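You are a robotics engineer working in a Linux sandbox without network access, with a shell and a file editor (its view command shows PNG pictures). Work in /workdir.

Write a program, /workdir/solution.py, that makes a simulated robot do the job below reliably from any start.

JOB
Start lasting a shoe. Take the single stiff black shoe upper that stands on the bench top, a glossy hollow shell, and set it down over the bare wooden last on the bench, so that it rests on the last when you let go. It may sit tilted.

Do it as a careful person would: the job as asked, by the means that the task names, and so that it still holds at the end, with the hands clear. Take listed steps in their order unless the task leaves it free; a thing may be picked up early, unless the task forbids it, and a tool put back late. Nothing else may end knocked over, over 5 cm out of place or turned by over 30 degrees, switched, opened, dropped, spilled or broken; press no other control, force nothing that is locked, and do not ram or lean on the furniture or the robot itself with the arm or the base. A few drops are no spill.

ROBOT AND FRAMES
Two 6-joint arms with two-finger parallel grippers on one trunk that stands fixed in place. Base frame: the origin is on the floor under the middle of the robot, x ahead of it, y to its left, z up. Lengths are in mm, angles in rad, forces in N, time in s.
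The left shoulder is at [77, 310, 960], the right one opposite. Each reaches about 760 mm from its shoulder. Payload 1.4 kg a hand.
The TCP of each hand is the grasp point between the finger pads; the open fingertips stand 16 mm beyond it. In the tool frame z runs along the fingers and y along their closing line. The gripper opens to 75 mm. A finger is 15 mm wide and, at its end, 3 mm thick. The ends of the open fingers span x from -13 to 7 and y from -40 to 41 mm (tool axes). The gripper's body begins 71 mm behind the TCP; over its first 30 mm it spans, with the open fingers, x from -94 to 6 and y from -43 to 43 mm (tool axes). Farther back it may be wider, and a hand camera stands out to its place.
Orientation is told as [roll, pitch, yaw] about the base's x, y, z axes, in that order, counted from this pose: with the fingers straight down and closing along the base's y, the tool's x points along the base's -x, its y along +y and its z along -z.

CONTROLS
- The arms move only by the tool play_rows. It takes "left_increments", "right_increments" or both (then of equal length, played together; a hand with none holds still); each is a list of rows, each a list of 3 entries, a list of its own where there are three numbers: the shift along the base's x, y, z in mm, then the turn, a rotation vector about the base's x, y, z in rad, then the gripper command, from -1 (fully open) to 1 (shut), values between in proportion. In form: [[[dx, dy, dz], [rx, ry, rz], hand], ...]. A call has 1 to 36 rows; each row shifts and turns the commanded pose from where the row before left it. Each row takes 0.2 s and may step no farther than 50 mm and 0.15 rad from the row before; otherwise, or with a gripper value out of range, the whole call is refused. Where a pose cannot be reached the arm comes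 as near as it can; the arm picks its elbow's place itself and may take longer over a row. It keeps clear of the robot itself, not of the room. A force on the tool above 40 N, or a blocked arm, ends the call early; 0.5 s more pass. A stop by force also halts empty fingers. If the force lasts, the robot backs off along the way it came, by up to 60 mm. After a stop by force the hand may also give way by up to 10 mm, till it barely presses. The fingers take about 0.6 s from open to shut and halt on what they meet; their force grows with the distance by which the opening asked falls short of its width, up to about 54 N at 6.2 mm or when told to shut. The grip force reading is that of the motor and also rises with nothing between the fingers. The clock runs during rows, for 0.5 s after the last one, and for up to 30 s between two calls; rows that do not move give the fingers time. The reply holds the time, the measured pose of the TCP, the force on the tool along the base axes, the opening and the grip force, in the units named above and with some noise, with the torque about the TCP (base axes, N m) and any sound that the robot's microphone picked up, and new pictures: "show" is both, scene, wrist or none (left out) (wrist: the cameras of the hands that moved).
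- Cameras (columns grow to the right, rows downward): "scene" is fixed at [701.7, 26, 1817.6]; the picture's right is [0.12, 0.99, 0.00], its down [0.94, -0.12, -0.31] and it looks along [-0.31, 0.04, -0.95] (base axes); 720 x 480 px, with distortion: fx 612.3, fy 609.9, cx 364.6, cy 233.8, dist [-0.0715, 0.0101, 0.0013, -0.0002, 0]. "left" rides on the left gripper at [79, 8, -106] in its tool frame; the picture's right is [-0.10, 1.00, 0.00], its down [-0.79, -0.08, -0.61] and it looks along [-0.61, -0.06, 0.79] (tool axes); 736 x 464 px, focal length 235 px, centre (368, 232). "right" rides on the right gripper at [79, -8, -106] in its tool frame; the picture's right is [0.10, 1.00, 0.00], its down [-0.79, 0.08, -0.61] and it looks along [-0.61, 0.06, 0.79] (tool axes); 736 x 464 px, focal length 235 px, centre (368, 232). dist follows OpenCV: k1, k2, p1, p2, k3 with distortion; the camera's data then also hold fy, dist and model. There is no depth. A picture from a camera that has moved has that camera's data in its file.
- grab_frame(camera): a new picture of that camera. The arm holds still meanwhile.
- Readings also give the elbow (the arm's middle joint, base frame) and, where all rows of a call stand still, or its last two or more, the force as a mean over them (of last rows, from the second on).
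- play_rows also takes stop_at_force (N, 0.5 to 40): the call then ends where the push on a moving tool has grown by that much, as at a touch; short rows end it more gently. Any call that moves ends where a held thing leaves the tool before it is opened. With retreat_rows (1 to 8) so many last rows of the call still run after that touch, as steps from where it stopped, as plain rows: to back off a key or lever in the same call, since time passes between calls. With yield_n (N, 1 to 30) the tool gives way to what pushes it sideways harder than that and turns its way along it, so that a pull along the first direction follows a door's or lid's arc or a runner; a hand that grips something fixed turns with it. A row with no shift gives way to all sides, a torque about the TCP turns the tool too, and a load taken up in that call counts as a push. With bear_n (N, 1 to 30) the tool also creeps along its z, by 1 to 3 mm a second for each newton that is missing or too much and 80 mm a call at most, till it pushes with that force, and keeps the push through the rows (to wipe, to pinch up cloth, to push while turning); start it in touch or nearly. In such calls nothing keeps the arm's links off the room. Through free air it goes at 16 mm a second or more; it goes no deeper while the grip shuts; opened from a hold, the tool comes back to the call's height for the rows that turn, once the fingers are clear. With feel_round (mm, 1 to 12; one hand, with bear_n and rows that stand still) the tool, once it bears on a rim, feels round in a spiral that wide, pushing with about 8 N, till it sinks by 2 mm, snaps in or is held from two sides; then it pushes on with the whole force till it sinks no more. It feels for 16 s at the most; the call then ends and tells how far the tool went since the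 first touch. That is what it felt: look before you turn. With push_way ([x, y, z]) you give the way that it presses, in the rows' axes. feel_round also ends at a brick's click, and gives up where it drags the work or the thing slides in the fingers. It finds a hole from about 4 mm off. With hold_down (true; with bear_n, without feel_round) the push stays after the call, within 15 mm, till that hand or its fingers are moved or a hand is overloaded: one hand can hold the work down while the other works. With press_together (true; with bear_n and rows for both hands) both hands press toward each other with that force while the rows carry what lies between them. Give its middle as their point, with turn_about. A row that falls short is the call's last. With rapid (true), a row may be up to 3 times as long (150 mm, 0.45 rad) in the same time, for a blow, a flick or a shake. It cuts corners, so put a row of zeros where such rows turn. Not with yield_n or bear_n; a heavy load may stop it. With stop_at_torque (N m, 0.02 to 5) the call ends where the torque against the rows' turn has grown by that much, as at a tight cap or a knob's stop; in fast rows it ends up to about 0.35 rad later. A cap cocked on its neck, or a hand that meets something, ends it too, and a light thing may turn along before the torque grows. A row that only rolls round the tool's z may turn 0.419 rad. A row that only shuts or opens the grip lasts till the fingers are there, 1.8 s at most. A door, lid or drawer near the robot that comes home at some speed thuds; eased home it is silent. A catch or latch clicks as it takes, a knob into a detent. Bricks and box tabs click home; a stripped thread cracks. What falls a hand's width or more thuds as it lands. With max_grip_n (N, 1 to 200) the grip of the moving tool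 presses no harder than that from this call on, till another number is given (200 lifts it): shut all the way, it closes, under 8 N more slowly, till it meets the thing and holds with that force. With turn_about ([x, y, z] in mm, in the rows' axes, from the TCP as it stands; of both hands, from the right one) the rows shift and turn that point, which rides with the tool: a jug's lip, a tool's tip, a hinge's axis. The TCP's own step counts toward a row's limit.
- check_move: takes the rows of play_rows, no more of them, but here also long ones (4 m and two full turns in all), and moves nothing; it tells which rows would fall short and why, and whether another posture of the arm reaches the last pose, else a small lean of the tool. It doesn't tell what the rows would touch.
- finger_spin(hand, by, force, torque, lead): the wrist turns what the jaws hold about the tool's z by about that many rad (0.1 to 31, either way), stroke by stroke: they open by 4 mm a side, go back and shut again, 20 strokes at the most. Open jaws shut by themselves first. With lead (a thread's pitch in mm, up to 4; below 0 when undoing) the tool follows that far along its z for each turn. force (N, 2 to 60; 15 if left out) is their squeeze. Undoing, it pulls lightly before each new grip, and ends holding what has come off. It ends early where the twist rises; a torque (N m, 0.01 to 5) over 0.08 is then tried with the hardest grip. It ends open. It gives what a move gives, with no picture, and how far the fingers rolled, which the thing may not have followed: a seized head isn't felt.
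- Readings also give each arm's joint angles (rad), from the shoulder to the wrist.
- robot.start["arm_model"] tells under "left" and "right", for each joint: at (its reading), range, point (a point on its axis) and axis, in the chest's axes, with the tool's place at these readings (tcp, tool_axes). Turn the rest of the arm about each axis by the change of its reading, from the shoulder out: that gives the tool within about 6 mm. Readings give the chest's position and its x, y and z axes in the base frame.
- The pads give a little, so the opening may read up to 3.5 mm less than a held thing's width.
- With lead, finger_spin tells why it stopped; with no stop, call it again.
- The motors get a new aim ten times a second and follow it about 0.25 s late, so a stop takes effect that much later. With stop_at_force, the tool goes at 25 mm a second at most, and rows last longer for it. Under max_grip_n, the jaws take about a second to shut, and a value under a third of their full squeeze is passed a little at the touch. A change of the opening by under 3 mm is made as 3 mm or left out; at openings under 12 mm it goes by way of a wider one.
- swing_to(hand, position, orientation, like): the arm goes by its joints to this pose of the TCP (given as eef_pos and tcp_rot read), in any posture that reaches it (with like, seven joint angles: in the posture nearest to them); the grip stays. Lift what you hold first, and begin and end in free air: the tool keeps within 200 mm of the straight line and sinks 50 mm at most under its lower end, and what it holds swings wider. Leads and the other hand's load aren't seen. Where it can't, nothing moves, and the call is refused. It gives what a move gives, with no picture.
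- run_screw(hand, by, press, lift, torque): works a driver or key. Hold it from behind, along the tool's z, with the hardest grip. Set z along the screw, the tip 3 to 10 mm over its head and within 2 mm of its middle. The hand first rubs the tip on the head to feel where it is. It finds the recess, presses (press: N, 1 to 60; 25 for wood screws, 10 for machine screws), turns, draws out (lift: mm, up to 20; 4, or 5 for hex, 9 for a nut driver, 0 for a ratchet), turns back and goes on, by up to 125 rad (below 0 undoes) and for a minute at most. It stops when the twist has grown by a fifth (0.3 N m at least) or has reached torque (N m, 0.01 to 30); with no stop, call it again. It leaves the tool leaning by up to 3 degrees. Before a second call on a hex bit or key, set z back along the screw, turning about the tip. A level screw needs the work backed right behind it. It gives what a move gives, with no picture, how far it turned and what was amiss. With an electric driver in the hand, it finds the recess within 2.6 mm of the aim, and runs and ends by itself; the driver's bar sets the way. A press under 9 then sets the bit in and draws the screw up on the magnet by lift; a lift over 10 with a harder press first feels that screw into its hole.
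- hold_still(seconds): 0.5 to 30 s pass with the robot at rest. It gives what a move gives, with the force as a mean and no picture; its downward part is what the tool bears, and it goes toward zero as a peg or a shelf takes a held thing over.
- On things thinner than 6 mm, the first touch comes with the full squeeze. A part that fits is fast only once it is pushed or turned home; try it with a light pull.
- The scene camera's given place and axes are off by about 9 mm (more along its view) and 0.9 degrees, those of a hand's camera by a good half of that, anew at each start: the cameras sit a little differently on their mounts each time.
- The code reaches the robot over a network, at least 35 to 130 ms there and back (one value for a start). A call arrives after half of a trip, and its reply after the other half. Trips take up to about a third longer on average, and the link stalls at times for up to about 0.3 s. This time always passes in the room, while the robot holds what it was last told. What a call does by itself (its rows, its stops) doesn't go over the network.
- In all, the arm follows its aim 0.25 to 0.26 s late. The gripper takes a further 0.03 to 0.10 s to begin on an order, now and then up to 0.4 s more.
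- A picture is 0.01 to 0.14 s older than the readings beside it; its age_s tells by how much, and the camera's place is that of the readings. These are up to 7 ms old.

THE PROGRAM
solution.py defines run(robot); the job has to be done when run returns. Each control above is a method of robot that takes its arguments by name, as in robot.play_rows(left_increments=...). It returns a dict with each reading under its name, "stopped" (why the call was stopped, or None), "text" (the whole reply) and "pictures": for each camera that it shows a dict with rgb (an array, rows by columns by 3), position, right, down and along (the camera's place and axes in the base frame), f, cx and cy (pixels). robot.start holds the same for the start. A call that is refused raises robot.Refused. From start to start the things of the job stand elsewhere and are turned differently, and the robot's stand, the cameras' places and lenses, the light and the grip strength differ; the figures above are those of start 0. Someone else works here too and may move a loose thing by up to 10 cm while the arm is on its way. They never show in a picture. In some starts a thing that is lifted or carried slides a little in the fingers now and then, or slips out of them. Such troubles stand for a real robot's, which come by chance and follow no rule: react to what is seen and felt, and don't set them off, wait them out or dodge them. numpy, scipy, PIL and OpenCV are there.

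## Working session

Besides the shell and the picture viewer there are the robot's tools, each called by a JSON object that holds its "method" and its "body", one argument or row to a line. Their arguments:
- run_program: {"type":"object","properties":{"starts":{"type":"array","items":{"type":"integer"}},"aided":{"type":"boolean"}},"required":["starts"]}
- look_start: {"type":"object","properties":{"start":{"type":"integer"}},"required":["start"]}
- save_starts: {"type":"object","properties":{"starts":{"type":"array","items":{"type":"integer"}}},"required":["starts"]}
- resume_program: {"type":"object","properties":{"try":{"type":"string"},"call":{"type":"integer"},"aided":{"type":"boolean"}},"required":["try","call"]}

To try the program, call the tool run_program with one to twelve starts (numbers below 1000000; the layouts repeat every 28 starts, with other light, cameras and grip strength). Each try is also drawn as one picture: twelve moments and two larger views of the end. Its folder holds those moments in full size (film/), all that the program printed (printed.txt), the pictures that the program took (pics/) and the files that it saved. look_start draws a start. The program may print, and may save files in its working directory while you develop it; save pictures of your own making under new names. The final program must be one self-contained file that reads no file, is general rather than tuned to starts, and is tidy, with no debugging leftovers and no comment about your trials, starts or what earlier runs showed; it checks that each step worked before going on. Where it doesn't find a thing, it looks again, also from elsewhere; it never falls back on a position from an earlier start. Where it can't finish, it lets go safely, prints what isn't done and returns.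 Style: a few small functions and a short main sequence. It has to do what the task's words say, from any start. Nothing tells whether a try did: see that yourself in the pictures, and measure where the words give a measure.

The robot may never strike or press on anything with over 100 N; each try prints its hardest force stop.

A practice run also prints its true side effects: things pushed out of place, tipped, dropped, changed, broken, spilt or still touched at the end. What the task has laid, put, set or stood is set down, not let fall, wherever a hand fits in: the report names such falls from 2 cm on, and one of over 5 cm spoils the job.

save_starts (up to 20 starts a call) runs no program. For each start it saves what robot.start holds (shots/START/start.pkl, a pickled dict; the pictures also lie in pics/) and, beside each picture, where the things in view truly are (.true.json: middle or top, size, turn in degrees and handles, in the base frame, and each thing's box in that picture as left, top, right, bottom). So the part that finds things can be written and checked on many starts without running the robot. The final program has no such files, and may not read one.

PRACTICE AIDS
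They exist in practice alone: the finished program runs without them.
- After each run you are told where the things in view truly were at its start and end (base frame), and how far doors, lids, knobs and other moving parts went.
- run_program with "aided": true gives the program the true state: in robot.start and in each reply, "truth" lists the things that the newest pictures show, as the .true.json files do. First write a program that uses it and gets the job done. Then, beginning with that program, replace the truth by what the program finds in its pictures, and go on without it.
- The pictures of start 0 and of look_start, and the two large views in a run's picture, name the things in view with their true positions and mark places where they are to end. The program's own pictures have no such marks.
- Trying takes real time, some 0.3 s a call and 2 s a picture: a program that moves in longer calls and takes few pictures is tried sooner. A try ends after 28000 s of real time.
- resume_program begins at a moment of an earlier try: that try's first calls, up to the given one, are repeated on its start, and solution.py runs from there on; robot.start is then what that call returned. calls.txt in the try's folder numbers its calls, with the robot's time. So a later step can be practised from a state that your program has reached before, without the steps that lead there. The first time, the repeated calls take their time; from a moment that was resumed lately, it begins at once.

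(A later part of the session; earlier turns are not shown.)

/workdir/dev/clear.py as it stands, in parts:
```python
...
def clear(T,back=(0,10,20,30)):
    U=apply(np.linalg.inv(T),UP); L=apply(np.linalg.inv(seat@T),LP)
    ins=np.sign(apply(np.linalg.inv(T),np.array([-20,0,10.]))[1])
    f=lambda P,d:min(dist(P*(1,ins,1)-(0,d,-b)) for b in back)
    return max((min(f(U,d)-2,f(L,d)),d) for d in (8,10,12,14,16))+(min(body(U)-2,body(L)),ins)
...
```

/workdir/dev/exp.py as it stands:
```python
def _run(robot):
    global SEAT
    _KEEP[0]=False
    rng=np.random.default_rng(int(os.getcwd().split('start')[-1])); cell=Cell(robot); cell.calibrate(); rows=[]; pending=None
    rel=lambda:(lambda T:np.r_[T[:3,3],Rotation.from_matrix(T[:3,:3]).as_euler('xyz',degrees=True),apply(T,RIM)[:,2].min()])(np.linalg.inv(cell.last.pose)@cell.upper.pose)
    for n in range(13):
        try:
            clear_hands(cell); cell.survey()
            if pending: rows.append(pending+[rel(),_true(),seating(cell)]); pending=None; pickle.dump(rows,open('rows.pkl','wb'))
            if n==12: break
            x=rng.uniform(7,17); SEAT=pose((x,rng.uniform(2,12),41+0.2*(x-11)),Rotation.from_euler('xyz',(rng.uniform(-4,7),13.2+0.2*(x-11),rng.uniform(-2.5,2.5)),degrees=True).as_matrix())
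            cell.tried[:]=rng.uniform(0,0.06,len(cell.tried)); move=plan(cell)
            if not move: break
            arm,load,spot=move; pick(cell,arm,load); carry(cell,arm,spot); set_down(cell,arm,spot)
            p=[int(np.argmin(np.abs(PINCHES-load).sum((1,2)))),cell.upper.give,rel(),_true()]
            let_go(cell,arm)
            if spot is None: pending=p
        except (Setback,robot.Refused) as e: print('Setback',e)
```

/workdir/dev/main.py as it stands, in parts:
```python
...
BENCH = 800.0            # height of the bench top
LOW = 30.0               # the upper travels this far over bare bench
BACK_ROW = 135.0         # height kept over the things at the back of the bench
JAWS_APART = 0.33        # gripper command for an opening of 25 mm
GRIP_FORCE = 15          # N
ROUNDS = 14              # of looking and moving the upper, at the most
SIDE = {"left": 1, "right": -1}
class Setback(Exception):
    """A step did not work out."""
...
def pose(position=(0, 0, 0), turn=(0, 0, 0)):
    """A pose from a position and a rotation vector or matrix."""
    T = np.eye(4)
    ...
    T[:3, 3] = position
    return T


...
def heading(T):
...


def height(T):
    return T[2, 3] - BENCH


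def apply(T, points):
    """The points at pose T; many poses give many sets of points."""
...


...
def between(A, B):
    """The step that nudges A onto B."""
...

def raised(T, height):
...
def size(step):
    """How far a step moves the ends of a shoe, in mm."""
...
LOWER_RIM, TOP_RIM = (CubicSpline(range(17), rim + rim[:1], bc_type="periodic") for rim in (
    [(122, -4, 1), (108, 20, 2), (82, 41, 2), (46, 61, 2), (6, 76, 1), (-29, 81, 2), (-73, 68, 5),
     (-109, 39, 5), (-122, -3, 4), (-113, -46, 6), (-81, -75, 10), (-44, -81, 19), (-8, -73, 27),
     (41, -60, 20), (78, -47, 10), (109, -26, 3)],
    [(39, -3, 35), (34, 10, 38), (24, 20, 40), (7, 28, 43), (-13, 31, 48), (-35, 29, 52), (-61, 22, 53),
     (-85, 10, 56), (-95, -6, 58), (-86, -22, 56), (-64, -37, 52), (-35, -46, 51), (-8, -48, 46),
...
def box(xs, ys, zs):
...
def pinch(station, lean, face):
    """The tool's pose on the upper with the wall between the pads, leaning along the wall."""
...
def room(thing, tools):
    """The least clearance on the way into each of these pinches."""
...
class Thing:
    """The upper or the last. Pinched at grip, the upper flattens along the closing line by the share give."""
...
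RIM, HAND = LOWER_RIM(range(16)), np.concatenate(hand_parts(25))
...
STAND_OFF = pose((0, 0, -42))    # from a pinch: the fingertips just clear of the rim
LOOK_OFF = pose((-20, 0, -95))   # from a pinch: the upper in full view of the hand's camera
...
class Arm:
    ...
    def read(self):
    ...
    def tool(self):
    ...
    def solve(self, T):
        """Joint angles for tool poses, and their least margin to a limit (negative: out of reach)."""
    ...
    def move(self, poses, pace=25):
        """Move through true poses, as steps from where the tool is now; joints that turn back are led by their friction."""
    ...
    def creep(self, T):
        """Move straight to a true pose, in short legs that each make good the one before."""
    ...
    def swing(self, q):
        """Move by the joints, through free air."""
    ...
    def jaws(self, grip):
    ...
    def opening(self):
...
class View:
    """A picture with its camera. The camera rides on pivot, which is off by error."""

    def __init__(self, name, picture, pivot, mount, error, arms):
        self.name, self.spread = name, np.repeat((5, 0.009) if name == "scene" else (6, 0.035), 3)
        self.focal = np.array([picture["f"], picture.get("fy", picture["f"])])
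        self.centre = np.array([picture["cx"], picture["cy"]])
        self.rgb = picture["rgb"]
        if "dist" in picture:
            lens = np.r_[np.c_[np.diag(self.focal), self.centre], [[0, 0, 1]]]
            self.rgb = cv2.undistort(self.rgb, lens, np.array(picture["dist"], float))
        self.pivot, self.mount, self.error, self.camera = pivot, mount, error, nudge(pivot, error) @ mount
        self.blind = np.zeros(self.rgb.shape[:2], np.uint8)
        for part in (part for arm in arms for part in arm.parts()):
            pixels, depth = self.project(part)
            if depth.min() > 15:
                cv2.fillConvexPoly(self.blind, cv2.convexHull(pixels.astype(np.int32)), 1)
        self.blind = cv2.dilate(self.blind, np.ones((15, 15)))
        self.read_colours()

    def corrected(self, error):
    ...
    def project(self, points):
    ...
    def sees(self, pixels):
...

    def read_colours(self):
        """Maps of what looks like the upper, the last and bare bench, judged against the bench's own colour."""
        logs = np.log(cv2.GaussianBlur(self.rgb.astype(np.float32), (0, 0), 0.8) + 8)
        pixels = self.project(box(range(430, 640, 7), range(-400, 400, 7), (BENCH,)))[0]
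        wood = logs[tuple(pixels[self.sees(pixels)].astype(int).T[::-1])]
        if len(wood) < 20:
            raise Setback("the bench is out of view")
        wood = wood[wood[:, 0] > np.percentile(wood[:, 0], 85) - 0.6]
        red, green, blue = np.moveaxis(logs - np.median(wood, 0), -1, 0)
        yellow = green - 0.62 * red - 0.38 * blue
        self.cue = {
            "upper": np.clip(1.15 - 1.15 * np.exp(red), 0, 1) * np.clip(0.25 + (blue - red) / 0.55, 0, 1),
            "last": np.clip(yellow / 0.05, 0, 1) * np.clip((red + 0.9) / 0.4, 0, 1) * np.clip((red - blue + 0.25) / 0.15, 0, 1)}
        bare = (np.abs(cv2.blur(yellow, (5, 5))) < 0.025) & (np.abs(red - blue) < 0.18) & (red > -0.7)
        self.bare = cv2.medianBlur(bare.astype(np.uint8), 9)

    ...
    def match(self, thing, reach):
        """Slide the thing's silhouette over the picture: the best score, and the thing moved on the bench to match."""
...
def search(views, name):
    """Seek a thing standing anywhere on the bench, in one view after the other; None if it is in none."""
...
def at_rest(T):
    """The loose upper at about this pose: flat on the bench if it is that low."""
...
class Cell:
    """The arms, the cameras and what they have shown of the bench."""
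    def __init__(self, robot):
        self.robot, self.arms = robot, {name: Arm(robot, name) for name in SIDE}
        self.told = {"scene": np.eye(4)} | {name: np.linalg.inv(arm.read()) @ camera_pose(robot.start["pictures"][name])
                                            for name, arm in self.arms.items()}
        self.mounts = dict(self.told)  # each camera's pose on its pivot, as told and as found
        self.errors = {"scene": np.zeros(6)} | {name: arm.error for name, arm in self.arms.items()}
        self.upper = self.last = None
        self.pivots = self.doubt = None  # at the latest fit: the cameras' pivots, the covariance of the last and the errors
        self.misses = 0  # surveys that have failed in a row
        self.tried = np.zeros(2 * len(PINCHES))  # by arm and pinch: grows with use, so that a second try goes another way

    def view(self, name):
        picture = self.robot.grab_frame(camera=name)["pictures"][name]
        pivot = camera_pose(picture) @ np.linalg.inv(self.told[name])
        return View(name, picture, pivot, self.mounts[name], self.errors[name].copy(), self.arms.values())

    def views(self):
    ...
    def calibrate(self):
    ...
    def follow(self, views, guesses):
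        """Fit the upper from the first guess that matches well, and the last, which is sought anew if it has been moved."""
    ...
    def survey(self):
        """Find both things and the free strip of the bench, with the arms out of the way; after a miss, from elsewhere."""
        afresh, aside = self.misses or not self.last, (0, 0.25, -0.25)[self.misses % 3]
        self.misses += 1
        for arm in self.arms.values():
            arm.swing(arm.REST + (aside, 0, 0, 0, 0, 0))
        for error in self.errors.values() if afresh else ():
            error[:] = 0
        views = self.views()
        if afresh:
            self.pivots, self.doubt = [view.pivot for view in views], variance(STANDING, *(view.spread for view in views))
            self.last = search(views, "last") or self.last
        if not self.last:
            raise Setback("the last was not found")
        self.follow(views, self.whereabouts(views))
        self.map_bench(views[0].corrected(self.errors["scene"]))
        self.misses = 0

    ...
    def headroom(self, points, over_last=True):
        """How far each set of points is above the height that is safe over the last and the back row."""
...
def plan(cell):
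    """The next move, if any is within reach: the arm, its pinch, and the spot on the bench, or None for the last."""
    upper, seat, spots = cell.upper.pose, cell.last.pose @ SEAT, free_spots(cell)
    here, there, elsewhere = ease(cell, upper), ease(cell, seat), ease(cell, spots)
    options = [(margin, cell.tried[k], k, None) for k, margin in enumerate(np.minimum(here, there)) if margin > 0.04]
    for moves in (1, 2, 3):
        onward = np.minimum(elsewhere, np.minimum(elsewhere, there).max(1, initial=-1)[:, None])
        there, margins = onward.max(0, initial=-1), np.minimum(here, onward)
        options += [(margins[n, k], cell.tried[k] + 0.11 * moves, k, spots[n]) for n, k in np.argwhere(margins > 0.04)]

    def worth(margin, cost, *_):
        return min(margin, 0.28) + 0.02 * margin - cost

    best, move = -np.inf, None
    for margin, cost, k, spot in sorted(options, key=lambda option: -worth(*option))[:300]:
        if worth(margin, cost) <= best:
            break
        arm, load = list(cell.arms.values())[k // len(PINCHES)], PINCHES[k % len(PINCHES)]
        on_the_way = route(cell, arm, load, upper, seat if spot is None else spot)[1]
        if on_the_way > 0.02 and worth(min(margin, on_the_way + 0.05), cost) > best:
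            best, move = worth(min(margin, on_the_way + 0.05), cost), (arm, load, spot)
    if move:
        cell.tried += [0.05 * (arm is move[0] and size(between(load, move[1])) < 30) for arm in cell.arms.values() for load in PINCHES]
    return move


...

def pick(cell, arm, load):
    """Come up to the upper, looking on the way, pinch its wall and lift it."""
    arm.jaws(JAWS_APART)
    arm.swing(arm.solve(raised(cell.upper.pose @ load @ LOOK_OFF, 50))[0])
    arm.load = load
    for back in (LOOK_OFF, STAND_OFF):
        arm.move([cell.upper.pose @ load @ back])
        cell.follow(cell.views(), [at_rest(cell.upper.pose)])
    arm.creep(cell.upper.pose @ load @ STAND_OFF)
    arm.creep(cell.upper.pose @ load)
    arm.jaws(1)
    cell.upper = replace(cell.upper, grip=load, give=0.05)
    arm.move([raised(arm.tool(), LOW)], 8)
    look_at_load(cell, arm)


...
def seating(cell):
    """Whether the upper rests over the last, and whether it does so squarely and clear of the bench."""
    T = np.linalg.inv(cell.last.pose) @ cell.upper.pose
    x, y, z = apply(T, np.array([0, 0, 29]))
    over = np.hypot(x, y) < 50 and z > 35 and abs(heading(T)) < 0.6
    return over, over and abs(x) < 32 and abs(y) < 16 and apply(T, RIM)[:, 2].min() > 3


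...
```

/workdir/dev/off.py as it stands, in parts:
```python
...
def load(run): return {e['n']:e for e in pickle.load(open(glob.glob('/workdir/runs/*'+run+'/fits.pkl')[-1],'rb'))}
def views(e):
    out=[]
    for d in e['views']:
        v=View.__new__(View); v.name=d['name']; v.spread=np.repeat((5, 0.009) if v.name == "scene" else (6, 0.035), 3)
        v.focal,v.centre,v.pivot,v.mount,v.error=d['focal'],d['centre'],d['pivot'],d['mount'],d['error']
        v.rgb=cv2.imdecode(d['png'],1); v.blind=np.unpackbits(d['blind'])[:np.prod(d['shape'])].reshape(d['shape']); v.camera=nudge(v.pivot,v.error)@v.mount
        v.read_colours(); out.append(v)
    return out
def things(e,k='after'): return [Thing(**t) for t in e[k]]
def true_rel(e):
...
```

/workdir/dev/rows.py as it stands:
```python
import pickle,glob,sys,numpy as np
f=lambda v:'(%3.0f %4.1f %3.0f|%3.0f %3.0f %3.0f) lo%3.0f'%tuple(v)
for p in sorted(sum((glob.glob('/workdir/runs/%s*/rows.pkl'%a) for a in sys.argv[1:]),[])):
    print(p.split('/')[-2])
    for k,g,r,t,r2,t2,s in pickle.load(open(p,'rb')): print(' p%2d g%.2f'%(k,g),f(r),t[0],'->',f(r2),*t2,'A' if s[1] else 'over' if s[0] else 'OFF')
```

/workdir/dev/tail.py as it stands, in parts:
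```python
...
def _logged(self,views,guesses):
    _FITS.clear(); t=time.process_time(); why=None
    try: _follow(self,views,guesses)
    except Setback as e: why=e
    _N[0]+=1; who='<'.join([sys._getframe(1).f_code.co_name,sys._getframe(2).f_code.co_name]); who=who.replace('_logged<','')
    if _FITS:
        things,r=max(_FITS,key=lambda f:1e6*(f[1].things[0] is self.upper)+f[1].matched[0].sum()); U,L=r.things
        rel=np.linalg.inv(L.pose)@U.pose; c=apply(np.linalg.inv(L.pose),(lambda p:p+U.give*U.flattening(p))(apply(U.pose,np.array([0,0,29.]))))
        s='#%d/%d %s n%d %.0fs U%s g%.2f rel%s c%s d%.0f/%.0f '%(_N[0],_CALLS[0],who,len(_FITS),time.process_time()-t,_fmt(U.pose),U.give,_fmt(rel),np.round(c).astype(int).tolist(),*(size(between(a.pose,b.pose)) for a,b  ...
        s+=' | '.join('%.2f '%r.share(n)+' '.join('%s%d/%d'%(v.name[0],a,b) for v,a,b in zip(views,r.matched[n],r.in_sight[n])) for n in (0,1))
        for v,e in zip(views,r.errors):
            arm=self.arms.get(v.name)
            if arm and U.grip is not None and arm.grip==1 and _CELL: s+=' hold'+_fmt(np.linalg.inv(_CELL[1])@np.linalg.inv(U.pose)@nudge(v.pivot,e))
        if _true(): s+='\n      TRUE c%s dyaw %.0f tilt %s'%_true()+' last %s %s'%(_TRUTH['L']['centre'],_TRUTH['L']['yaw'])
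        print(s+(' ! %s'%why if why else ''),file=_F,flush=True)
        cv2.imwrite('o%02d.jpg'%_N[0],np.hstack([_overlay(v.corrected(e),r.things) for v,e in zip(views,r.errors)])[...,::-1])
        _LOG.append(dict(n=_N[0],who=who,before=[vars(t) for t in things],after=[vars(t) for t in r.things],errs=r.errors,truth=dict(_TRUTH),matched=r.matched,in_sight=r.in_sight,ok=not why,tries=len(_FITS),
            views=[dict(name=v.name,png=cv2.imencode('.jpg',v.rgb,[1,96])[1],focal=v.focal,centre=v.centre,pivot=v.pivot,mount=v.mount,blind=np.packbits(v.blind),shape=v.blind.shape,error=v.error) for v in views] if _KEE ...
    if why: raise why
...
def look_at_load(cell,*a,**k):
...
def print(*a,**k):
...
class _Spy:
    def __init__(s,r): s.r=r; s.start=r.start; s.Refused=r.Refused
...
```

```bash
cd /workdir/dev && python3 - <<'EOF'
s=open('main.py').read()
def sub(a,b,new):
    global s
    i=s.index(a); j=s.index(b,i) if b else len(s); s=s[:i]+new+s[j:]
def rep(a,b):
    global s
    assert s.count(a)==1,(a,s.count(a)); s=s.replace(a,b)
rep('def __init__(self, name, picture, pivot, mount, error, arms):','def __init__(self, name, picture, pivot, mount, error, arms, wood):')
rep('''        self.read_colours()
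''','''        self.read_colours(wood)
''')
sub('    def read_colours(self):','        yellow = green','''    def read_colours(self, wood):
        """Maps of what looks like the upper, the last and bare bench, judged against the bench's colour, wood."""
        logs = np.log(cv2.GaussianBlur(self.rgb.astype(np.float32), (0, 0), 0.8) + 8)
        if wood is None:
            pixels = self.project(box(range(430, 640, 7), range(-400, 400, 7), (BENCH,)))[0]
            bench = logs[tuple(pixels[self.sees(pixels)].astype(int).T[::-1])]
            if len(bench) < 20:
                raise Setback("the bench is out of view")
            wood = np.median(bench[bench[:, 0] > np.percentile(bench[:, 0], 85) - 0.6], 0)
        self.wood = wood
        red, green, blue = np.moveaxis(logs - wood, -1, 0)
''')
rep('''        return View(name, picture, pivot, self.mounts[name], self.errors[name].copy(), self.arms.values())
''','''        view = View(name, picture, pivot, self.mounts[name], self.errors[name].copy(), self.arms.values(), self.wood.get(name))
        self.wood[name] = view.wood
        return view
''')
rep('''        self.upper = self.last = None
''','''        self.wood = {}  # the bench's colour in each camera, as seen at the latest survey
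        self.upper = self.last = None
''')
rep('''            error[:] = 0
''','''            error[:] = 0
        self.wood.clear()
''')
rep('''    arm.jaws(1)
    cell.upper = replace(cell.upper, grip=load, give=0.05)
    arm.move([raised(arm.tool(), LOW)], 8)
''','''    take_hold(cell, arm)
    arm.move([raised(arm.tool(), LOW)], 8)
''')
rep('''def pick(cell, arm, load):''','''def take_hold(cell, arm):
    """Shut the fingers on the wall; a grip that flattens the upper is eased and taken again."""
    for ease_first in (False, True, True, True):
        if ease_first:
            arm.jaws(JAWS_AJAR)
        arm.jaws(1)
        cell.upper = replace(cell.upper, grip=arm.load, give=0.05)
        look_at_load(cell, arm)
        if cell.upper.give < 0.1:
            break


def pick(cell, arm, load):''')
rep('''JAWS_APART = 0.33        # gripper command for an opening of 25 mm
''','''JAWS_APART = 0.33        # gripper command for an opening of 25 mm
JAWS_AJAR = 0.85         # and of 6 mm
''')
rep("abs(y) < 16 and apply(T, RIM)[:, 2].min() > 3","abs(y) < 16 and z > 58 and apply(T, RIM)[:, 2].min() > 4")
open('main.py','w').write(s)
for f,a,b in (('off.py','v.read_colours();',"v.read_colours(d.get('wood'));"),('off.py','cell.arms.values())','cell.arms.values(),None)'),('tail.py','error=v.error)','error=v.error,wood=v.wood)'),
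   ('exp.py','rng.uniform(7,17)','rng.uniform(9.5,15)'),('exp.py','41+0.2*(x-11)','42+0.1*(x-11)'),('exp.py','13.2+0.2*(x-11)','13.7+0.4*(x-11)')):
    t=open(f).read(); assert a in t; open(f,'w').write(t.replace(a,b))
EOF
cat main.py tail.py exp.py > ../solution.py
```

```text
(no output)
```

{"method": "run_program", "body": {
  "starts": [45,3],
  "aided": true
}}

```text
start 45: the program ran to its end; ended at 132 s after 124 calls; force stops 0; side effects: none; picture: runs/022_start45/film.png
truly, at the start (base frame, mm): stiffened upper middle [465.0, 171.0, 829.0], turned -16.0 degrees; right-foot square-toed flat last middle [447.0, -105.0, 839.0], turned -22.0 degrees; lasting margin middle [671.0, -2.0, 901.0], its own corners [[740.0, 37.0, 887.0], [622.0, 22.0, 915.0], [622.0, -31.0, 916.0], [740.0, -31.0, 887.0]], 49% lying open; lasting margin middle [671.0, -148.0, 900.0], its own corners [[740.0, -120.0, 887.0], [622.0, -119.0, 914.0], [622.0, -172.0, 914.0], [740.0, -188.0, 887.0]], 44% lying open
truly, at the end (base frame, mm): stiffened upper middle [439.0, -85.0, 840.0], turned -14.0 degrees; right-foot square-toed flat last middle [447.0, -105.0, 839.0], turned -22.0 degrees
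truly, parts that move: bench stove knob turns from 0 (shut) to 150 (open) degrees: 0 at the start, 0 to 0 on the way, 0 at the end; heel tack slides from 0 (shut) to 10 (open) mm: 0 at the start, 0 to 0 on the way, 0 at the end; pincer handle turns from 0 (shut) to 42 (open) degrees: 10 at the start, 10 to 10 on the way, 10 at the end
Setback the upper is not between the fingers

start 3: the program ran to its end; ended at 879 s after 747 calls; force stops 0; side effects: none; picture: runs/022_start3/film.png
truly, at the start (base frame, mm): stiffened upper middle [530.0, 177.0, 829.0], turned 114.0 degrees; right-foot square-toed flat last middle [546.0, -48.0, 839.0], turned -178.0 degrees
truly, at the end (base frame, mm): stiffened upper middle [553.0, -61.0, 840.0], turned -172.0 degrees; right-foot square-toed flat last middle [539.0, -47.0, 839.0], turned -178.0 degrees
truly, parts that move: bench stove knob turns from 0 (shut) to 150 (open) degrees: 0 at the start, 0 to 0 on the way, 0 at the end; pincer handle turns from 0 (shut) to 42 (open) degrees: 10 at the start, 10 to 10 on the way, 10 at the end
Setback the upper is not between the fingers
```

```bash
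cd /workdir/dev; python3 rows.py 022; for d in ../runs/022*; do grep -E 'take_hold|PLAN' $d/log.txt | grep -v '^   \.' | sed -E 's/.*PLAN (\w+ \w+).*/\n\1:/; s/.* (g0\.[0-9]+) .*hold(.*)/\1/' | tr -d '\n' | sed 's/left/ L/g; s/right/ R/g'; echo; done
```

```text
022_start3
 p40 g0.28 ( 12  5.0  39|  4  13   0) lo 13 [21, 5, 63] -> (  3 16.4  38|-22  13   5) lo  7 [11, 29, 59] 6 27 over
 p65 g0.02 ( 14  2.8  45|  3  16   2) lo 13 [26, 3, 69] -> ( 21 -2.7  45| 30  16   2) lo  5 [29, -14, 64] 3 34 over
 p71 g0.05 ( 10 11.1  45| -3  14   2) lo 15 [19, 14, 66] -> (  6 12.0  42|-29  11   3) lo  5 [12, 27, 62] 3 33 over
 p39 g0.07 ( 11  8.5  44| -0  13  -2) lo 17 [22, 8, 69] -> ( 13 18.4  43|-24  15   1) lo  8 [22, 31, 62] 2 30 over
 p65 g0.10 ( 11  6.5  44| -1  15   2) lo 14 [20, 7, 66] -> ( 13  4.6  47| 11  15   1) lo 15 [24, -1, 69] 2 20 A
 p39 g0.29 ( 13  4.0  41|  2  14   2) lo 11 [23, 6, 63] -> (  3 16.6  40|-22  14   5) lo  7 [12, 29, 59] 6 27 over
 p32 g0.06 ( 14  2.7  43|  2  15  -0) lo 12 [26, 2, 67] -> ( 23 26.8  38|-21  12 -13) lo  7 [33, 36, 58] -13 26 over
 p39 g0.16 ( 13  9.6  43|  6  15   0) lo 12 [22, 9, 67] -> ( 14 16.4  42|-18  16   2) lo  8 [23, 27, 62] 3 25 over
 p32 g0.06 ( 13  9.7  44|  3  15  -3) lo 14 [24, 10, 68] -> ( 17 14.4  44|-26  14  -1) lo  9 [25, 28, 62] 0 31 over
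 p32 g0.06 (  9  4.0  45| -0  14   1) lo 16 [21, 5, 69] -> ( 10  4.7  48| -0  14   0) lo 19 [20, 6, 71] 2 16 A
022_start45
 p12 g0.10 ( 11  6.8  41|  4  16   1) lo  8 [21, 5, 65] -> ( 11  8.5  46|  4  15   1) lo 16 [19, 7, 69] 2 16 A
 L 40: R 65: R 71: R 39: R 65: L 39: R 32: R 39: R 32: R 32: R 39:PLAN None
 R 12: R 14:PLAN None
```

```bash
cd /workdir/runs && cat > ../dev/brief.py <<'EOF'
import sys,re,glob
d=glob.glob('/workdir/runs/*'+sys.argv[1])[-1]; L=open(d+'/log.txt').read().split('\n'); a,b=map(int,sys.argv[2:4]); n=0; moves=len(sys.argv)>4
for i,l in enumerate(L):
    if l.startswith('#'): n=int(l[1:].split('/')[0])
    if not a<=n<=b: continue
    if l.startswith('#'):
        m=re.search(r'(#\S+) (\S+) (n\d+) .*(g\S+ rel.*\)) c.* d\S+ (\S+) .*\| (\S+)',l); h=re.search(r'hold.*',l); t=re.search(r'TRUE (.*) last',L[i+1])
        print(m[1],m[2].replace('look_at_load<look_at_load','look').split('<')[0],m[3],m[4],m[5],m[6],'| T',t[1].replace('dyaw ','y').replace('tilt ','t') if t else '',h[0] if h else '')
    elif l.startswith('   .'):
        if moves or 'jaws' in l: print('    ',re.sub(r'<move_upper|<_run|<run','',l[5:150]))
    elif not l.startswith('      TRUE'): print(l[:150])
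EOF
python3 ../dev/brief.py 022_start3 1 62
```

```text
#1/9 survey n13 g0.00 rel(-1 -223 -0|0 -0 -70) 0.80 0.96 | T c[8, -225, 29] y-68 t0 
PLAN left 40 None near/far 440 740
     10 17.7 jaws<pick l 3 [242.3, 250.8, 1108.3] F [-0.7, -0.1, -1.6] w 24.0 0.0 
#2/15 pick n1 g0.00 rel(0 -223 -0|0 -0 -70) 0.79 0.88 | T c[8, -225, 29] y-68 t0 
#3/19 pick n1 g0.00 rel(-0 -223 -0|0 -0 -70) 0.90 0.94 | T c[8, -225, 29] y-68 t0 
     25 35.5 jaws<take_hold<pick l 3 [529.8, 111.8, 849.5] F [-3.3, -0.5, 0.2] w 2.6 13.4 
#4/28 look n1 g0.12 rel(2 -222 -2|2 0 -71) 0.89 0.83 | T c[9, -224, 29] y-69 t1 hold(-2 1 0|-1 -1 1)
     29 37.4 jaws<take_hold<pick l 3 [529.9, 111.5, 849.2] F [0.2, 0.3, 0.8] w 4.8 0.8 
     30 39.3 jaws<take_hold<pick l 3 [528.6, 111.6, 849.2] F [-0.2, 0.4, 0.4] w 1.6 17.4 
#5/33 look n1 g0.30 rel(3 -222 -2|2 0 -71) 0.95 0.91 | T c[11, -225, 28] y-69 t2 hold(-3 2 0|-2 -2 1)
     34 41.2 jaws<take_hold<pick l 3 [528.4, 111.4, 849.3] F [-0.3, -0.1, 0.8] w 5.4 0.1 
     35 42.7 jaws<take_hold<pick l 3 [527.3, 109.7, 851.2] F [1.1, 1.0, 0.9] w 1.6 18.6 
#6/38 look n1 g0.19 rel(9 -219 -3|3 -0 -71) 0.93 0.82 | T c[16, -221, 27] y-68 t2 hold(-7 2 -2|-1 -1 2)
     39 44.7 jaws<take_hold<pick l 3 [528.2, 110.3, 850.5] F [1.5, 0.2, 1.0] w 5.5 0.6 
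     40 46.1 jaws<take_hold<pick l 3 [527.5, 109.5, 851.0] F [2.0, 1.9, 0.8] w 1.6 17.3 
#7/43 look n1 g0.21 rel(11 -218 -5|3 1 -70) 0.90 0.85 | T c[17, -222, 26] y-68 t2 hold(-8 2 -1|-1 -0 2)
#8/47 look n1 g0.27 rel(12 -220 22|3 0 -70) 0.91 0.87 | T c[18, -222, 52] y-68 t3 hold(-9 2 -2|-1 -0 2)
#9/51 look n1 g0.24 rel(11 -114 95|-2 -1 -17) 0.90 0.97 | T c[17, -114, 124] y-17 t3 hold(-7 2 -2|1 1 3)
#10/55 look n3 g0.27 rel(10 5 99|-0 -1 3) 0.85 0.52 | T c[13, 7, 125] y2 t2 hold(-7 1 -4|2 2 3)
#11/62 look n7 g0.28 rel(9 3 78|5 13 -2) 0.75 0.62 | T c[19, 3, 103] y-1 t16 hold(-8 1 -4|1 0 4)
#12/68 look n1 g0.28 rel(10 4 50|5 13 0) 0.83 0.96 | T c[20, 4, 75] y1 t15 hold(-8 1 -3|1 -0 4)
#13/75 look n6 g0.28 rel(12 5 39|4 13 0) 0.77 1.00 | T c[21, 5, 63] y1 t15 hold(-8 1 -4|1 -0 4)
     76 86.7 jaws<let_go l 3 [573.3, -72.9, 906.5] F [-1.7, 2.1, 1.4] w 25.6 0.1 
#14/79 let_go n1 g0.00 rel(5 14 39|-14 13 4) 0.84 1.00 | T c[14, 24, 62] y4 t21 
#15/90 survey n1 g0.00 rel(3 16 38|-22 13 5) 0.96 0.93 | T c[11, 29, 59] y6 t27 
PLAN right 65 None near/far 440 740
     91 109.1 jaws<pick r 3 [243.6, -251.3, 1109.0] F [-0.7, 1.6, -0.8] w 24.5 0.1 
#16/96 pick n1 g0.00 rel(2 17 37|-22 14 6) 0.83 0.81 | T c[11, 29, 59] y6 t27 
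#17/100 pick n1 g0.00 rel(2 17 38|-22 13 5) 0.92 0.93 | T c[11, 29, 59] y6 t27 
     106 129.5 jaws<take_hold<pick r 3 [575.3, -37.2, 900.4] F [-4.5, -1.3, 1.1] w 1.8 19.2 
#18/109 look n2 g0.00 rel(4 12 42|-26 10 4) 0.90 0.79 | T c[12, 26, 63] y3 t28 hold(2 -3 1|0 -0 -5)
#19/113 look n2 g0.01 rel(7 13 67|-25 9 4) 0.98 0.78 | T c[14, 26, 88] y3 t27 hold(2 -2 1|-0 -1 -5)
#20/117 look n1 g0.00 rel(12 3 97|0 -1 2) 0.98 0.92 | T c[15, 4, 121] y3 t0 hold(2 -2 0|-1 -0 -5)
#21/124 look n6 g0.00 rel(17 4 79|1 14 2) 0.75 0.82 | T c[28, 5, 102] y3 t16 hold(2 -2 1|-0 -1 -6)
#22/130 look n2 g0.00 rel(15 4 53|2 15 2) 0.96 0.67 | T c[27, 5, 77] y2 t17 hold(2 -2 1|-0 -1 -6)
#23/137 look n2 g0.02 rel(14 3 45|3 16 2) 0.96 0.59 | T c[26, 3, 69] y3 t17 hold(2 -2 0|-1 -1 -5)
     138 161.0 jaws<let_go r 3 [560.3, -1.7, 890.3] F [-0.1, 0.2, 2.5] w 24.8 0.0 
#24/141 let_go n2 g0.00 rel(24 -1 46|24 16 7) 0.98 0.71 | T c[28, -8, 67] y3 t28 
#25/152 survey n2 g0.00 rel(21 -3 45|30 16 2) 0.91 0.87 | T c[29, -14, 64] y3 t34 
PLAN right 71 None near/far 440 740
     153 179.9 jaws<pick r 3 [244.4, -252.1, 1106.7] F [-0.2, 1.0, -0.6] w 24.8 0.0 
#26/158 pick n2 g0.00 rel(20 -3 45|30 17 2) 0.96 0.69 | T c[29, -14, 64] y3 t34 
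#27/162 pick n2 g0.00 rel(21 -3 47|31 17 2) 0.89 0.76 | T c[29, -14, 64] y3 t34 
     168 198.8 jaws<take_hold<pick r 3 [553.0, 18.8, 863.0] F [-1.9, -1.0, 1.4] w 1.5 19.5 
#28/171 look n2 g0.10 rel(19 -7 42|28 16 5) 0.88 0.60 | T c[28, -18, 60] y6 t31 hold(-7 -1 -2|3 -3 0)
     172 201.1 jaws<take_hold<pick r 3 [553.1, 18.8, 863.0] F [-1.8, -0.3, 1.0] w 5.0 0.4 
     173 202.8 jaws<take_hold<pick r 3 [552.8, 19.6, 863.2] F [-2.1, -0.8, 2.1] w 1.5 18.7 
#29/176 look n2 g0.09 rel(19 -8 41|28 15 5) 0.90 0.60 | T c[27, -19, 59] y6 t31 hold(-9 -2 -2|3 -4 0)
#30/180 look n2 g0.00 rel(22 -7 64|29 14 6) 0.90 0.60 | T c[29, -17, 83] y6 t31 hold(-9 -2 -2|4 -4 1)
#31/184 look n1 g0.00 rel(7 11 96|0 0 1) 0.97 0.94 | T c[8, 13, 119] y2 t2 hold(-8 -2 -3|4 -3 0)
#32/191 look n1 g0.00 rel(14 13 77|-3 14 2) 0.92 0.90 | T c[22, 17, 100] y2 t16 hold(-9 -1 -2|4 -4 0)
#33/196 look n2 g0.00 rel(10 13 51|-3 14 2) 0.95 0.77 | T c[19, 16, 73] y2 t16 hold(-9 -1 -2|4 -4 0)
#34/203 look n2 g0.05 rel(10 11 45|-3 14 2) 0.94 0.66 | T c[19, 14, 66] y2 t16 hold(-8 -1 -2|4 -4 0)
     204 234.6 jaws<let_go r 3 [559.8, -21.5, 893.1] F [-3.7, -0.8, 2.1] w 25.6 0.0 
#35/207 let_go n1 g0.00 rel(7 13 43|-26 13 4) 0.98 0.85 | T c[13, 28, 61] y4 t30 
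#36/218 survey n1 g0.00 rel(6 12 42|-29 11 3) 0.87 0.89 | T c[12, 27, 62] y3 t33 
PLAN right 39 None near/far 440 740
     219 252.9 jaws<pick r 3 [243.9, -252.5, 1105.8] F [0.0, 1.1, -0.4] w 25.6 0.1 
#37/224 pick n1 g0.00 rel(6 12 42|-29 11 3) 0.87 0.93 | T c[12, 27, 62] y3 t33 
#38/228 pick n1 g0.00 rel(5 13 41|-29 10 3) 0.79 0.84 | T c[12, 27, 62] y3 t33 
     234 272.5 jaws<take_hold<pick r 3 [601.2, -108.5, 868.6] F [-1.5, -0.7, 0.9] w 1.6 16.7 
#39/237 look n6 g0.25 rel(0 19 36|-26 8 6) 0.84 0.82 | T c[5, 33, 60] y6 t29 hold(-3 1 -6|1 -2 4)
     238 274.8 jaws<take_hold<pick r 3 [601.2, -108.6, 868.5] F [-1.4, -0.5, 1.4] w 5.4 0.2 
     239 276.2 jaws<take_hold<pick r 3 [602.5, -109.8, 869.7] F [-2.3, 0.3, 1.5] w 1.4 37.3 
#40/242 look n1 g0.00 rel(-2 24 39|-26 6 7) 0.91 0.93 | T c[1, 36, 61] y7 t28 hold(-2 3 -9|4 -4 5)
#41/246 look n2 g0.01 rel(1 23 66|-26 5 7) 0.93 0.71 | T c[4, 37, 87] y7 t28 hold(-2 2 -9|4 -4 5)
#42/250 look n1 g0.01 rel(11 4 98|-1 0 -2) 0.96 0.97 | T c[14, 6, 122] y-1 t2 hold(-3 2 -9|5 -4 5)
#43/256 look n1 g0.01 rel(13 10 78|-0 14 -1) 0.80 0.83 | T c[24, 11, 102] y-2 t15 hold(-3 3 -9|5 -3 5)
#44/261 look n1 g0.01 rel(12 9 53|-0 13 -2) 0.86 1.00 | T c[22, 10, 77] y-2 t14 hold(-3 2 -9|5 -4 5)
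#45/268 look n1 g0.04 rel(10 7 44|-1 14 -1) 0.90 0.92 | T c[21, 7, 69] y-2 t15 hold(-3 2 -10|5 -4 6)
#46/275 look n1 g0.07 rel(11 9 44|-0 13 -2) 0.84 0.94 | T c[22, 8, 69] y-2 t16 hold(-3 2 -11|5 -4 6)
     276 313.0 jaws<let_go r 3 [572.7, -79.9, 898.2] F [-2.1, -1.6, 2.0] w 25.2 0.1 
#47/279 let_go n2 g0.00 rel(13 16 41|-17 16 -0) 0.92 0.79 | T c[24, 25, 63] y1 t24 
#48/290 survey n1 g0.00 rel(13 18 43|-24 15 1) 0.94 0.89 | T c[22, 31, 62] y2 t30 
PLAN right 65 None near/far 440 740
     291 331.9 jaws<pick r 3 [245.0, -250.1, 1105.3] F [0.4, 1.4, -1.4] w 25.2 0.1 
#49/296 pick n1 g0.00 rel(13 19 43|-24 15 2) 0.91 0.90 | T c[22, 31, 62] y2 t30 
#50/300 pick n1 g0.00 rel(12 19 43|-24 16 2) 0.94 0.96 | T c[22, 31, 62] y2 t30 
     306 353.2 jaws<take_hold<pick r 3 [559.6, -42.1, 903.0] F [-1.0, -0.8, 0.8] w 1.8 18.8 
#51/309 look n1 g0.02 rel(15 14 45|-27 13 -1) 0.96 0.93 | T c[25, 27, 64] y-1 t31 hold(3 -3 -0|-1 2 -4)
#52/313 look n1 g0.00 rel(17 14 73|-27 12 -1) 0.98 0.92 | T c[26, 28, 91] y-1 t30 hold(3 -3 -0|-1 2 -4)
#53/317 look n1 g0.00 rel(9 7 98|0 -0 0) 0.95 0.89 | T c[12, 10, 120] y2 t1 hold(4 -3 -1|-1 2 -5)
#54/324 look n2 g0.00 rel(12 10 77|-1 13 2) 0.88 0.70 | T c[23, 12, 100] y3 t15 hold(3 -2 0|-1 1 -5)
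#55/329 look n2 g0.00 rel(14 10 54|-0 14 5) 0.98 0.79 | T c[22, 10, 75] y2 t15 hold(4 -2 -0|-1 2 -5)
#56/336 look n2 g0.04 rel(10 9 45|-0 14 -2) 0.96 0.74 | T c[21, 8, 67] y-2 t15 hold(4 -2 -0|-2 2 -5)
#57/343 look n3 g0.12 rel(12 7 43|-0 15 2) 0.98 0.53 | T c[22, 6, 65] y1 t16 hold(3 -2 -1|-2 1 -5)
#58/350 look n3 g0.08 rel(11 7 44|-0 15 1) 0.96 0.53 | T c[20, 7, 66] y1 t16 hold(4 -2 -1|-2 2 -5)
#59/357 look n3 g0.10 rel(11 7 44|-1 15 2) 0.98 0.54 | T c[20, 7, 66] y1 t16 hold(4 -2 -0|-1 2 -5)
     358 432.3 jaws<let_go r 3 [561.6, -5.5, 888.3] F [-1.1, -1.2, 1.2] w 24.8 0.0 
#60/361 let_go n3 g0.00 rel(13 6 48|12 16 2) 0.99 0.37 | T c[23, 0, 69] y1 t20 last [543.0, -48.0, 839.0] -178.0 ! the 
#61/372 survey n2 g0.00 rel(13 5 47|11 15 1) 0.89 0.74 | T c[24, -1, 69] y2 t20 
PLAN left 39 None near/far 440 740
     373 456.6 jaws<pick l 3 [243.5, 250.8, 1109.3] F [-0.3, 0.6, 0.6] w 25.6 0.1 
#62/378 pick n1 g0.00 rel(13 4 49|13 17 0) 0.96 0.95 | T c[24, -1, 69] y2 t20 
```

```bash
cd /workdir/dev && python3 brief.py 022_start45 9 30 | cut -c1-170; cat > t.py <<'EOF'
from off import *
import re
ch=np.array(list(product(np.arange(3.5,12,0.5),range(-50,51,10),(1,-1)))); P=np.array([pinch(a,np.radians(b),c) for a,b,c in ch]); ch=ch[room(Thing('upper',np.eye(4)),P)>8]
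rows=[]
for d in sorted(glob.glob('/workdir/runs/02[0-9]*')):
    k=None; last=''
    for l in open(d+'/log.txt'):
        if l.startswith('PLAN') and 'None near' in l or re.match(r'PLAN \w+ \d+',l): k=int(l.split()[2]); rows.append([k,d[-11:],l.split()[1][0],[]]); fresh=False
        if 'jaws<take_hold' in l or ('jaws<pick' in l and re.search(r'w [0-9]\.',l)):
            w,f=re.search(r' w (\S+) (\S+)',l).groups()
            if float(f)>5: fresh=(w,f)
        if l.startswith('#') and 'hold' in l and fresh:
            rows[-1][3].append('%s w%s/%.0f %s'%(re.search(r'g0\.\d+',l)[0],fresh[0],float(fresh[1]),re.search(r'hold(.*\))',l)[1])); fresh=False
for k,d,a,g in sorted(rows): print(k,ch[k],d,a,' ; '.join(g))
EOF
python3 t.py
```

```text
#9/50 look n1 g0.00 rel(-42 142 85|2 1 -5) 0.87 0.96 | T c[-42, 143, 113] y-4 t3 hold(-9 -0 -14|-0 11 -12)
#10/54 look n1 g0.00 rel(15 8 101|1 2 0) 0.92 0.86 | T c[17, 8, 127] y1 t2 hold(-7 0 -15|-0 11 -13)
#11/61 look n1 g0.00 rel(13 7 77|4 14 2) 0.96 0.92 | T c[20, 6, 100] y2 t15 hold(-8 -0 -15|-0 11 -13)
#12/66 look n1 g0.00 rel(12 8 48|4 15 2) 0.96 0.82 | T c[20, 6, 72] y2 t16 hold(-8 -0 -15|-0 10 -13)
#13/73 look n2 g0.10 rel(11 7 41|4 16 1) 0.99 0.79 | T c[21, 5, 65] y1 t17 hold(-8 -0 -16|-1 10 -14)
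     74 76.5 jaws<let_go r 3 [459.2, -88.9, 908.2] F [-1.1, 0.5, 0.0] w 25.1 0.0 
#14/77 let_go n1 g0.00 rel(10 8 46|4 15 2) 0.96 0.89 | T c[19, 7, 69] y2 t16 
#15/88 survey n1 g0.00 rel(11 8 46|4 15 1) 0.94 0.87 | T c[19, 7, 69] y2 t16 
PLAN right 14 None near/far 335 615
     89 93.2 jaws<pick r 3 [243.8, -251.9, 1109.1] F [0.8, 0.2, 2.3] w 25.1 0.1 
#16/94 pick n1 g0.00 rel(10 8 44|4 15 2) 0.95 0.94 | T c[19, 7, 69] y2 t16 
#17/98 pick n2 g0.00 rel(10 8 45|4 15 1) 0.99 0.77 | T c[19, 7, 69] y2 t16 
     104 111.6 jaws<take_hold<pick r 3 [458.1, -71.9, 901.4] F [-3.3, -0.9, 0.2] w 2.2 15.2 
#18/107 look n1 g0.42 rel(8 6 46|2 16 2) 0.91 0.85 | T c[17, 6, 70] y1 t17 hold(-2 -2 1|-2 -0 -0)
     108 113.6 jaws<take_hold<pick r 3 [458.1, -71.3, 902.8] F [4.4, 0.2, 0.1] w 6.2 0.1 
     109 115.0 jaws<take_hold<pick r 3 [458.5, -71.2, 902.3] F [-0.7, -0.6, 0.2] w 0.0 10.1 
>> Setback the upper is not between the fingers
     110 116.4 jaws<let_go<clear_hands r 3 [458.5, -71.2, 902.3] F [-0.5, -0.6, 0.6] w 25.0 0.1 
#19/113 let_go n1 g0.00 rel(-12 14 16|-4 -4 7) 0.88 0.82 | T c[-15, 16, 40] y8 t6 
#20/124 survey n1 g0.00 rel(-12 15 16|-4 -5 8) 0.95 0.83 | T c[-15, 16, 40] y8 t6 
PLAN None

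0 [  3.5 -40.    1. ] /021_start4 r g0.07 w1.8/10 (-2 -3 0|-1 0 -3)
6 [  4. -30.   1.] 021_start45 r g0.08 w1.6/23 (0 -3 4|-2 1 1)
7 [  4. -20.   1.] 020_start17 r g0.04 w1.7/18 (-3 -2 -0|-1 0 1)
7 [  4. -20.   1.] 021_start45 r g0.09 w1.6/19 (1 -3 -10|-2 -1 1)
12 [  4.5 -30.    1. ] 021_start45 r g0.41 w2.0/16 (-5 -1 -2|-3 1 -2)
12 [  4.5 -30.    1. ] 022_start45 r g0.36 w1.6/15 (-5 -2 -4|-3 2 -2) ; g0.29 w1.6/18 (-7 -1 -13|-1 6 -2) ; g0.23 w1.1/38 (-10 -0 -17|-2 6 -6) ; g0.25 w0.9/26 (-11 0 -17|-0 9 -9)
14 [  4.5 -10.    1. ] 021_start45 r g0.46 w2.6/16 (-1 0 -1|-1 -0 -1)
14 [  4.5 -10.    1. ] 022_start45 r g0.42 w2.2/15 (-2 -2 1|-2 -0 -0)
17 [ 4.5 20.  -1. ] /021_start3 l g0.35 w2.3/14 (1 2 -3|1 1 -1)
19 [  5. -20.   1.] 021_start45 r g0.11 w1.8/19 (-1 -2 -2|-2 2 -5)
23 [ 5. 20. -1.] /021_start3 l g0.03 w1.6/18 (-5 2 -1|-4 -2 -4)
24 [ 5. 30. -1.] /021_start3 l g0.30 w1.5/15 (-2 1 -3|-2 -0 -1)
24 [ 5. 30. -1.] /021_start3 l g0.32 w1.5/16 (-2 1 -2|-1 -0 -2)
25 [ 5. 40. -1.] /021_start3 l g0.28 w2.3/16 (2 3 1|1 1 0)
25 [ 5. 40. -1.] /021_start3 l g0.32 w1.6/15 (-5 4 0|-1 0 -2)
32 [ 5.5 40.  -1. ] /021_start3 l g0.00 w1.4/32 (-0 3 1|0 1 2)
32 [ 5.5 40.  -1. ] /021_start3 r g0.04 w1.9/10 (-1 3 4|-1 -2 2)
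32 [ 5.5 40.  -1. ] /022_start3 r g0.03 w1.6/18 (-1 3 -1|0 -0 2)
32 [ 5.5 40.  -1. ] /022_start3 r g0.04 w1.6/18 (-6 2 -1|1 -1 2)
32 [ 5.5 40.  -1. ] /022_start3 r g0.04 w1.8/10 (-3 2 1|1 -1 2)
34 [  6. -10.   1.] 021_start45 r g0.43 w2.5/16 (-1 -1 2|-1 2 -2)
39 [ 6. 40. -1.] /021_start3 l g0.29 w1.8/15 (-3 2 -3|2 1 2)
39 [ 6. 40. -1.] /021_start3 l g0.34 w1.6/16 (-4 1 -4|1 -0 2)
39 [ 6. 40. -1.] /022_start3 l g0.31 w2.1/16 (2 1 -0|-1 -1 1) ; g0.31 w1.6/16 (2 2 -2|0 -3 1) ; g0.31 w2.0/17 (1 1 -4|-0 -6 1) ; g0.27 w1.6/16 (-1 2 -7|1 -5 2)
39 [ 6. 40. -1.] /022_start3 r g0.25 w1.6/17 (-3 1 -6|1 -2 4) ; g0.00 w1.4/37 (-2 3 -9|4 -4 5)
39 [ 6. 40. -1.] /022_start3 r g0.26 w2.1/16 (-2 1 -4|1 -5 1) ; g0.37 w1.6/18 (0 1 -3|0 1 2)
39 [ 6. 40. -1.] /022_start3 r g0.30 w2.1/16 (-4 2 -3|-0 -0 1) ; g0.15 w1.4/36 (-8 2 -7|1 -3 2) ; g0.19 w1.6/18 (-8 1 -6|-0 -3 3) ; g0.13 w1.6/17 (-10 1 -7|-1 -4 3)
40 [ 6. 50. -1.] /021_start3 l g0.21 w1.6/17 (-2 4 -5|3 0 2)
40 [ 6. 50. -1.] /021_start3 l g0.26 w2.6/14 (-4 1 0|-2 -1 0)
40 [ 6. 50. -1.] /022_start3 l g0.12 w2.6/13 (-2 1 0|-1 -1 1) ; g0.30 w1.6/17 (-3 2 0|-2 -2 1) ; g0.19 w1.6/19 (-7 2 -2|-1 -1 2) ; g0.21 w1.6/17 (-8 2 -1|-1 -0 2)
65 [ 10.5 -30.    1. ] /022_start3 r g0.00 w1.8/19 (2 -3 1|0 -0 -5)
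65 [ 10.5 -30.    1. ] /022_start3 r g0.02 w1.8/19 (3 -3 -0|-1 2 -4)
71 [ 11. -20.   1.] /022_start3 r g0.10 w1.5/20 (-7 -1 -2|3 -3 0) ; g0.09 w1.5/19 (-9 -2 -2|3 -4 0)
```

```bash
cd /workdir/dev && cat > errs.py <<'EOF'
from off import *
import sys
np.set_printoptions(precision=1,suppress=True,linewidth=200)
allm=[]
for d in sorted(sum((glob.glob('/workdir/runs/%s*/fits.pkl'%a) for a in sys.argv[1:]),[])):
    R={'held':[],'free':[],'bench':[],'last':[]}
    for e in pickle.load(open(d,'rb')):
        if len(e['truth'])<2 or not e.get('ok',True): continue
        U,L=things(e); c,dy,tilt=true_rel(e); T=np.linalg.inv(L.pose)@U.pose; est=apply(T,np.array([0,0,29.]))
        tl=np.degrees(np.arccos(T[2,2])); err=np.r_[est-c,(np.degrees(heading(T))-dy+180)%360-180,tl-tilt]
        if np.abs(err[:3]).max()>12: continue
        if np.hypot(*c[:2])<40 and 55<c[2]<85 and tilt<22: R['free' if U.grip is None else 'held'].append(err)
        R['last'].append(np.r_[L.pose[:2,3]-e['truth']['L']['centre'][:2],(np.degrees(heading(L.pose))-e['truth']['L']['yaw']+180)%360-180])
    print(d.split('/')[-2],*['%s n%d %s sd%s'%(k,len(v),np.mean(v,0),np.std(v,0)[:3]) for k,v in R.items() if v and k!='last'])
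    if R['held']: allm.append(np.mean(R['held'],0))
print(np.mean(allm,0),np.std(allm,0))
EOF
python3 errs.py 016 017 02
```

```text
016_start17
016_start28
016_start3
016_start31
016_start33
016_start45
016_start5
016_start56
017_start28 held n3 [-4.5  0.7  3.5  0.3 -1.2] sd[0.5 0.9 0. ]
017_start3 held n3 [-3.2 -3.2  3.8 -0.3 -1.4] sd[0.2 0.2 0.3] free n1 [-4.  -1.9  3.7 -0.2 -3.5] sd[0. 0. 0.]
017_start33 held n2 [-1.6  0.3  3.  -0.8 -0.5] sd[0.  0.  0.3] free n4 [-2.  -1.2  3.7 -1.9 -0.9] sd[1.6 1.3 2.2]
020_start17 held n2 [ 0.9 -0.8  2.4 -0.6  0.5] sd[0.1 0.2 0.2] free n2 [ 2.   0.8  3.6 -0.9  0.5] sd[0.6 0.6 1.4]
021_start3 held n2 [-1.9 -1.1  4.8 -0.7 -1.6] sd[0.3 1.3 0.2] free n1 [-1.  -0.1  5.6 -0.9 -1.4] sd[0. 0. 0.]
021_start4 held n3 [-0.3 -0.8  4.7 -1.4 -0.2] sd[0.1 0.1 0.2] free n2 [-0.5 -1.2  4.6 -0.6 -0.2] sd[0.  0.1 0.1]
021_start45 held n13 [-1.  -0.3  3.5  0.2 -0.4] sd[0.8 1.2 1.5] free n17 [-0.1 -0.1  4.6 -0.2 -0.3] sd[0.5 0.6 0.7]
022_start3 held n30 [-3.3 -1.1  4.8 -0.3 -1.3] sd[1.3 1.2 1.1] free n10 [-3.3 -1.4  5.6 -1.5 -1.4] sd[0.7 0.8 1. ]
022_start45 held n3 [-1.  -0.5  4.2  0.2 -0.6] sd[0.6 0.3 0. ] free n4 [-1.1 -0.8  4.2 -0.5 -0.5] sd[0.2 0.3 0.7]
[-1.8 -0.8  3.9 -0.4 -0.7] [1.6 1.  0.8 0.5 0.7]
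```

```bash
cd /workdir/dev && python3 - <<'EOF'
s=open('main.py').read()
def sub(a,b,new):
    global s
    i=s.index(a); j=s.index(b,i) if b else len(s); s=s[:i]+new+s[j:]
def rep(a,b):
    global s
    assert s.count(a)==1,(a,s.count(a)); s=s.replace(a,b)
sub('def take_hold','def pick(','')
rep('''    take_hold(cell, arm)
''','''    arm.jaws(1)
    cell.upper = replace(cell.upper, grip=load, give=0.05)
''')
rep('JAWS_AJAR = 0.85         # and of 6 mm\n','')
open('main.py','w').write(s)
EOF
cat > exp.py <<'EOF'
def _run(robot):
    _KEEP[0]=False
    rng=np.random.default_rng(int(os.getcwd().split('start')[-1])); cell=Cell(robot); cell.calibrate(); cell.survey(); rows=[]; cur=None
    for name,arm in cell.arms.items():
      for face in (1,-1):
       for st in np.r_[np.arange(3.25,7.1,.25),np.arange(9,11.6,.25)]:
        ch=np.arange(-50,51,10); P=np.array([pinch(st,np.radians(b),face) for b in ch]); tools=cell.upper.pose@P
        m=np.min([arm.solve(tools)[1],arm.solve(tools@STAND_OFF)[1],(room(Thing('upper',np.eye(4)),P)-6)/25,(room(cell.last,tools)-10)/25,(cell.headroom(apply(tools,HAND),False)+5)/100],0)
        if m.max()<0.06 or len(rows)>=26: continue
        k=rng.choice(np.where(m>=0.06)[0]); load=P[k]; _CELL[:]=cell,load
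        try:
            if cur is None or cur[0] is not arm or size(between(cur[1],load))>70:
                if cur: cur[0].move([raised(cur[0].tool(),80)]); cur[0].swing(arm.REST) if cur[0] is not arm else None
                arm.jaws(JAWS_APART); arm.swing(arm.solve(raised(cell.upper.pose@load@LOOK_OFF,50))[0])
            cur=arm,load
            arm.move([cell.upper.pose@load@STAND_OFF]); cell.follow(cell.views(),[at_rest(cell.upper.pose)])
            arm.move([cell.upper.pose@load@STAND_OFF]); arm.creep(cell.upper.pose@load); arm.jaws(1); arm.load=load
            cell.upper=replace(cell.upper,grip=load,give=0.05); look_at_load(cell,arm)
            rows.append((st,ch[k],face,name,cell.upper.give,arm.load,arm.opening(),arm.reading[name+'_grasp_force'])); pickle.dump(rows,open('gives.pkl','wb'))
        except Setback as e: print('Setback',e,file=_F)
        arm.jaws(JAWS_APART); cell.upper=at_rest(raised(cell.upper.pose,-height(cell.upper.pose))); arm.creep(arm.tool()@STAND_OFF); arm.load=None
EOF
cat main.py tail.py exp.py > ../solution.py
cat > gives.py <<'EOF'
from off import *
import sys
S=np.arange(0,16,.02); R=TOP_RIM(S)*0.75+0.25*LOWER_RIM(S); out=[]
for p in sum((glob.glob('/workdir/runs/%s*/gives.pkl'%a) for a in sys.argv[1:]),[]):
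    for st,lean,face,name,g,load,w,f in pickle.load(open(p,'rb')):
        tip=apply(load,np.array([0,0,10.])); out.append((S[np.argmin(np.linalg.norm(R-tip,axis=1))],st,lean,face,name[0],g,w,f,p.split('/')[-2][9:]))
for r in sorted(out): print('%.2f st%.2f %3d %2d %s g%.2f w%.1f f%.0f %s'%r,'#'*int(r[5]*30))
EOF
```

```text
(no output)
```

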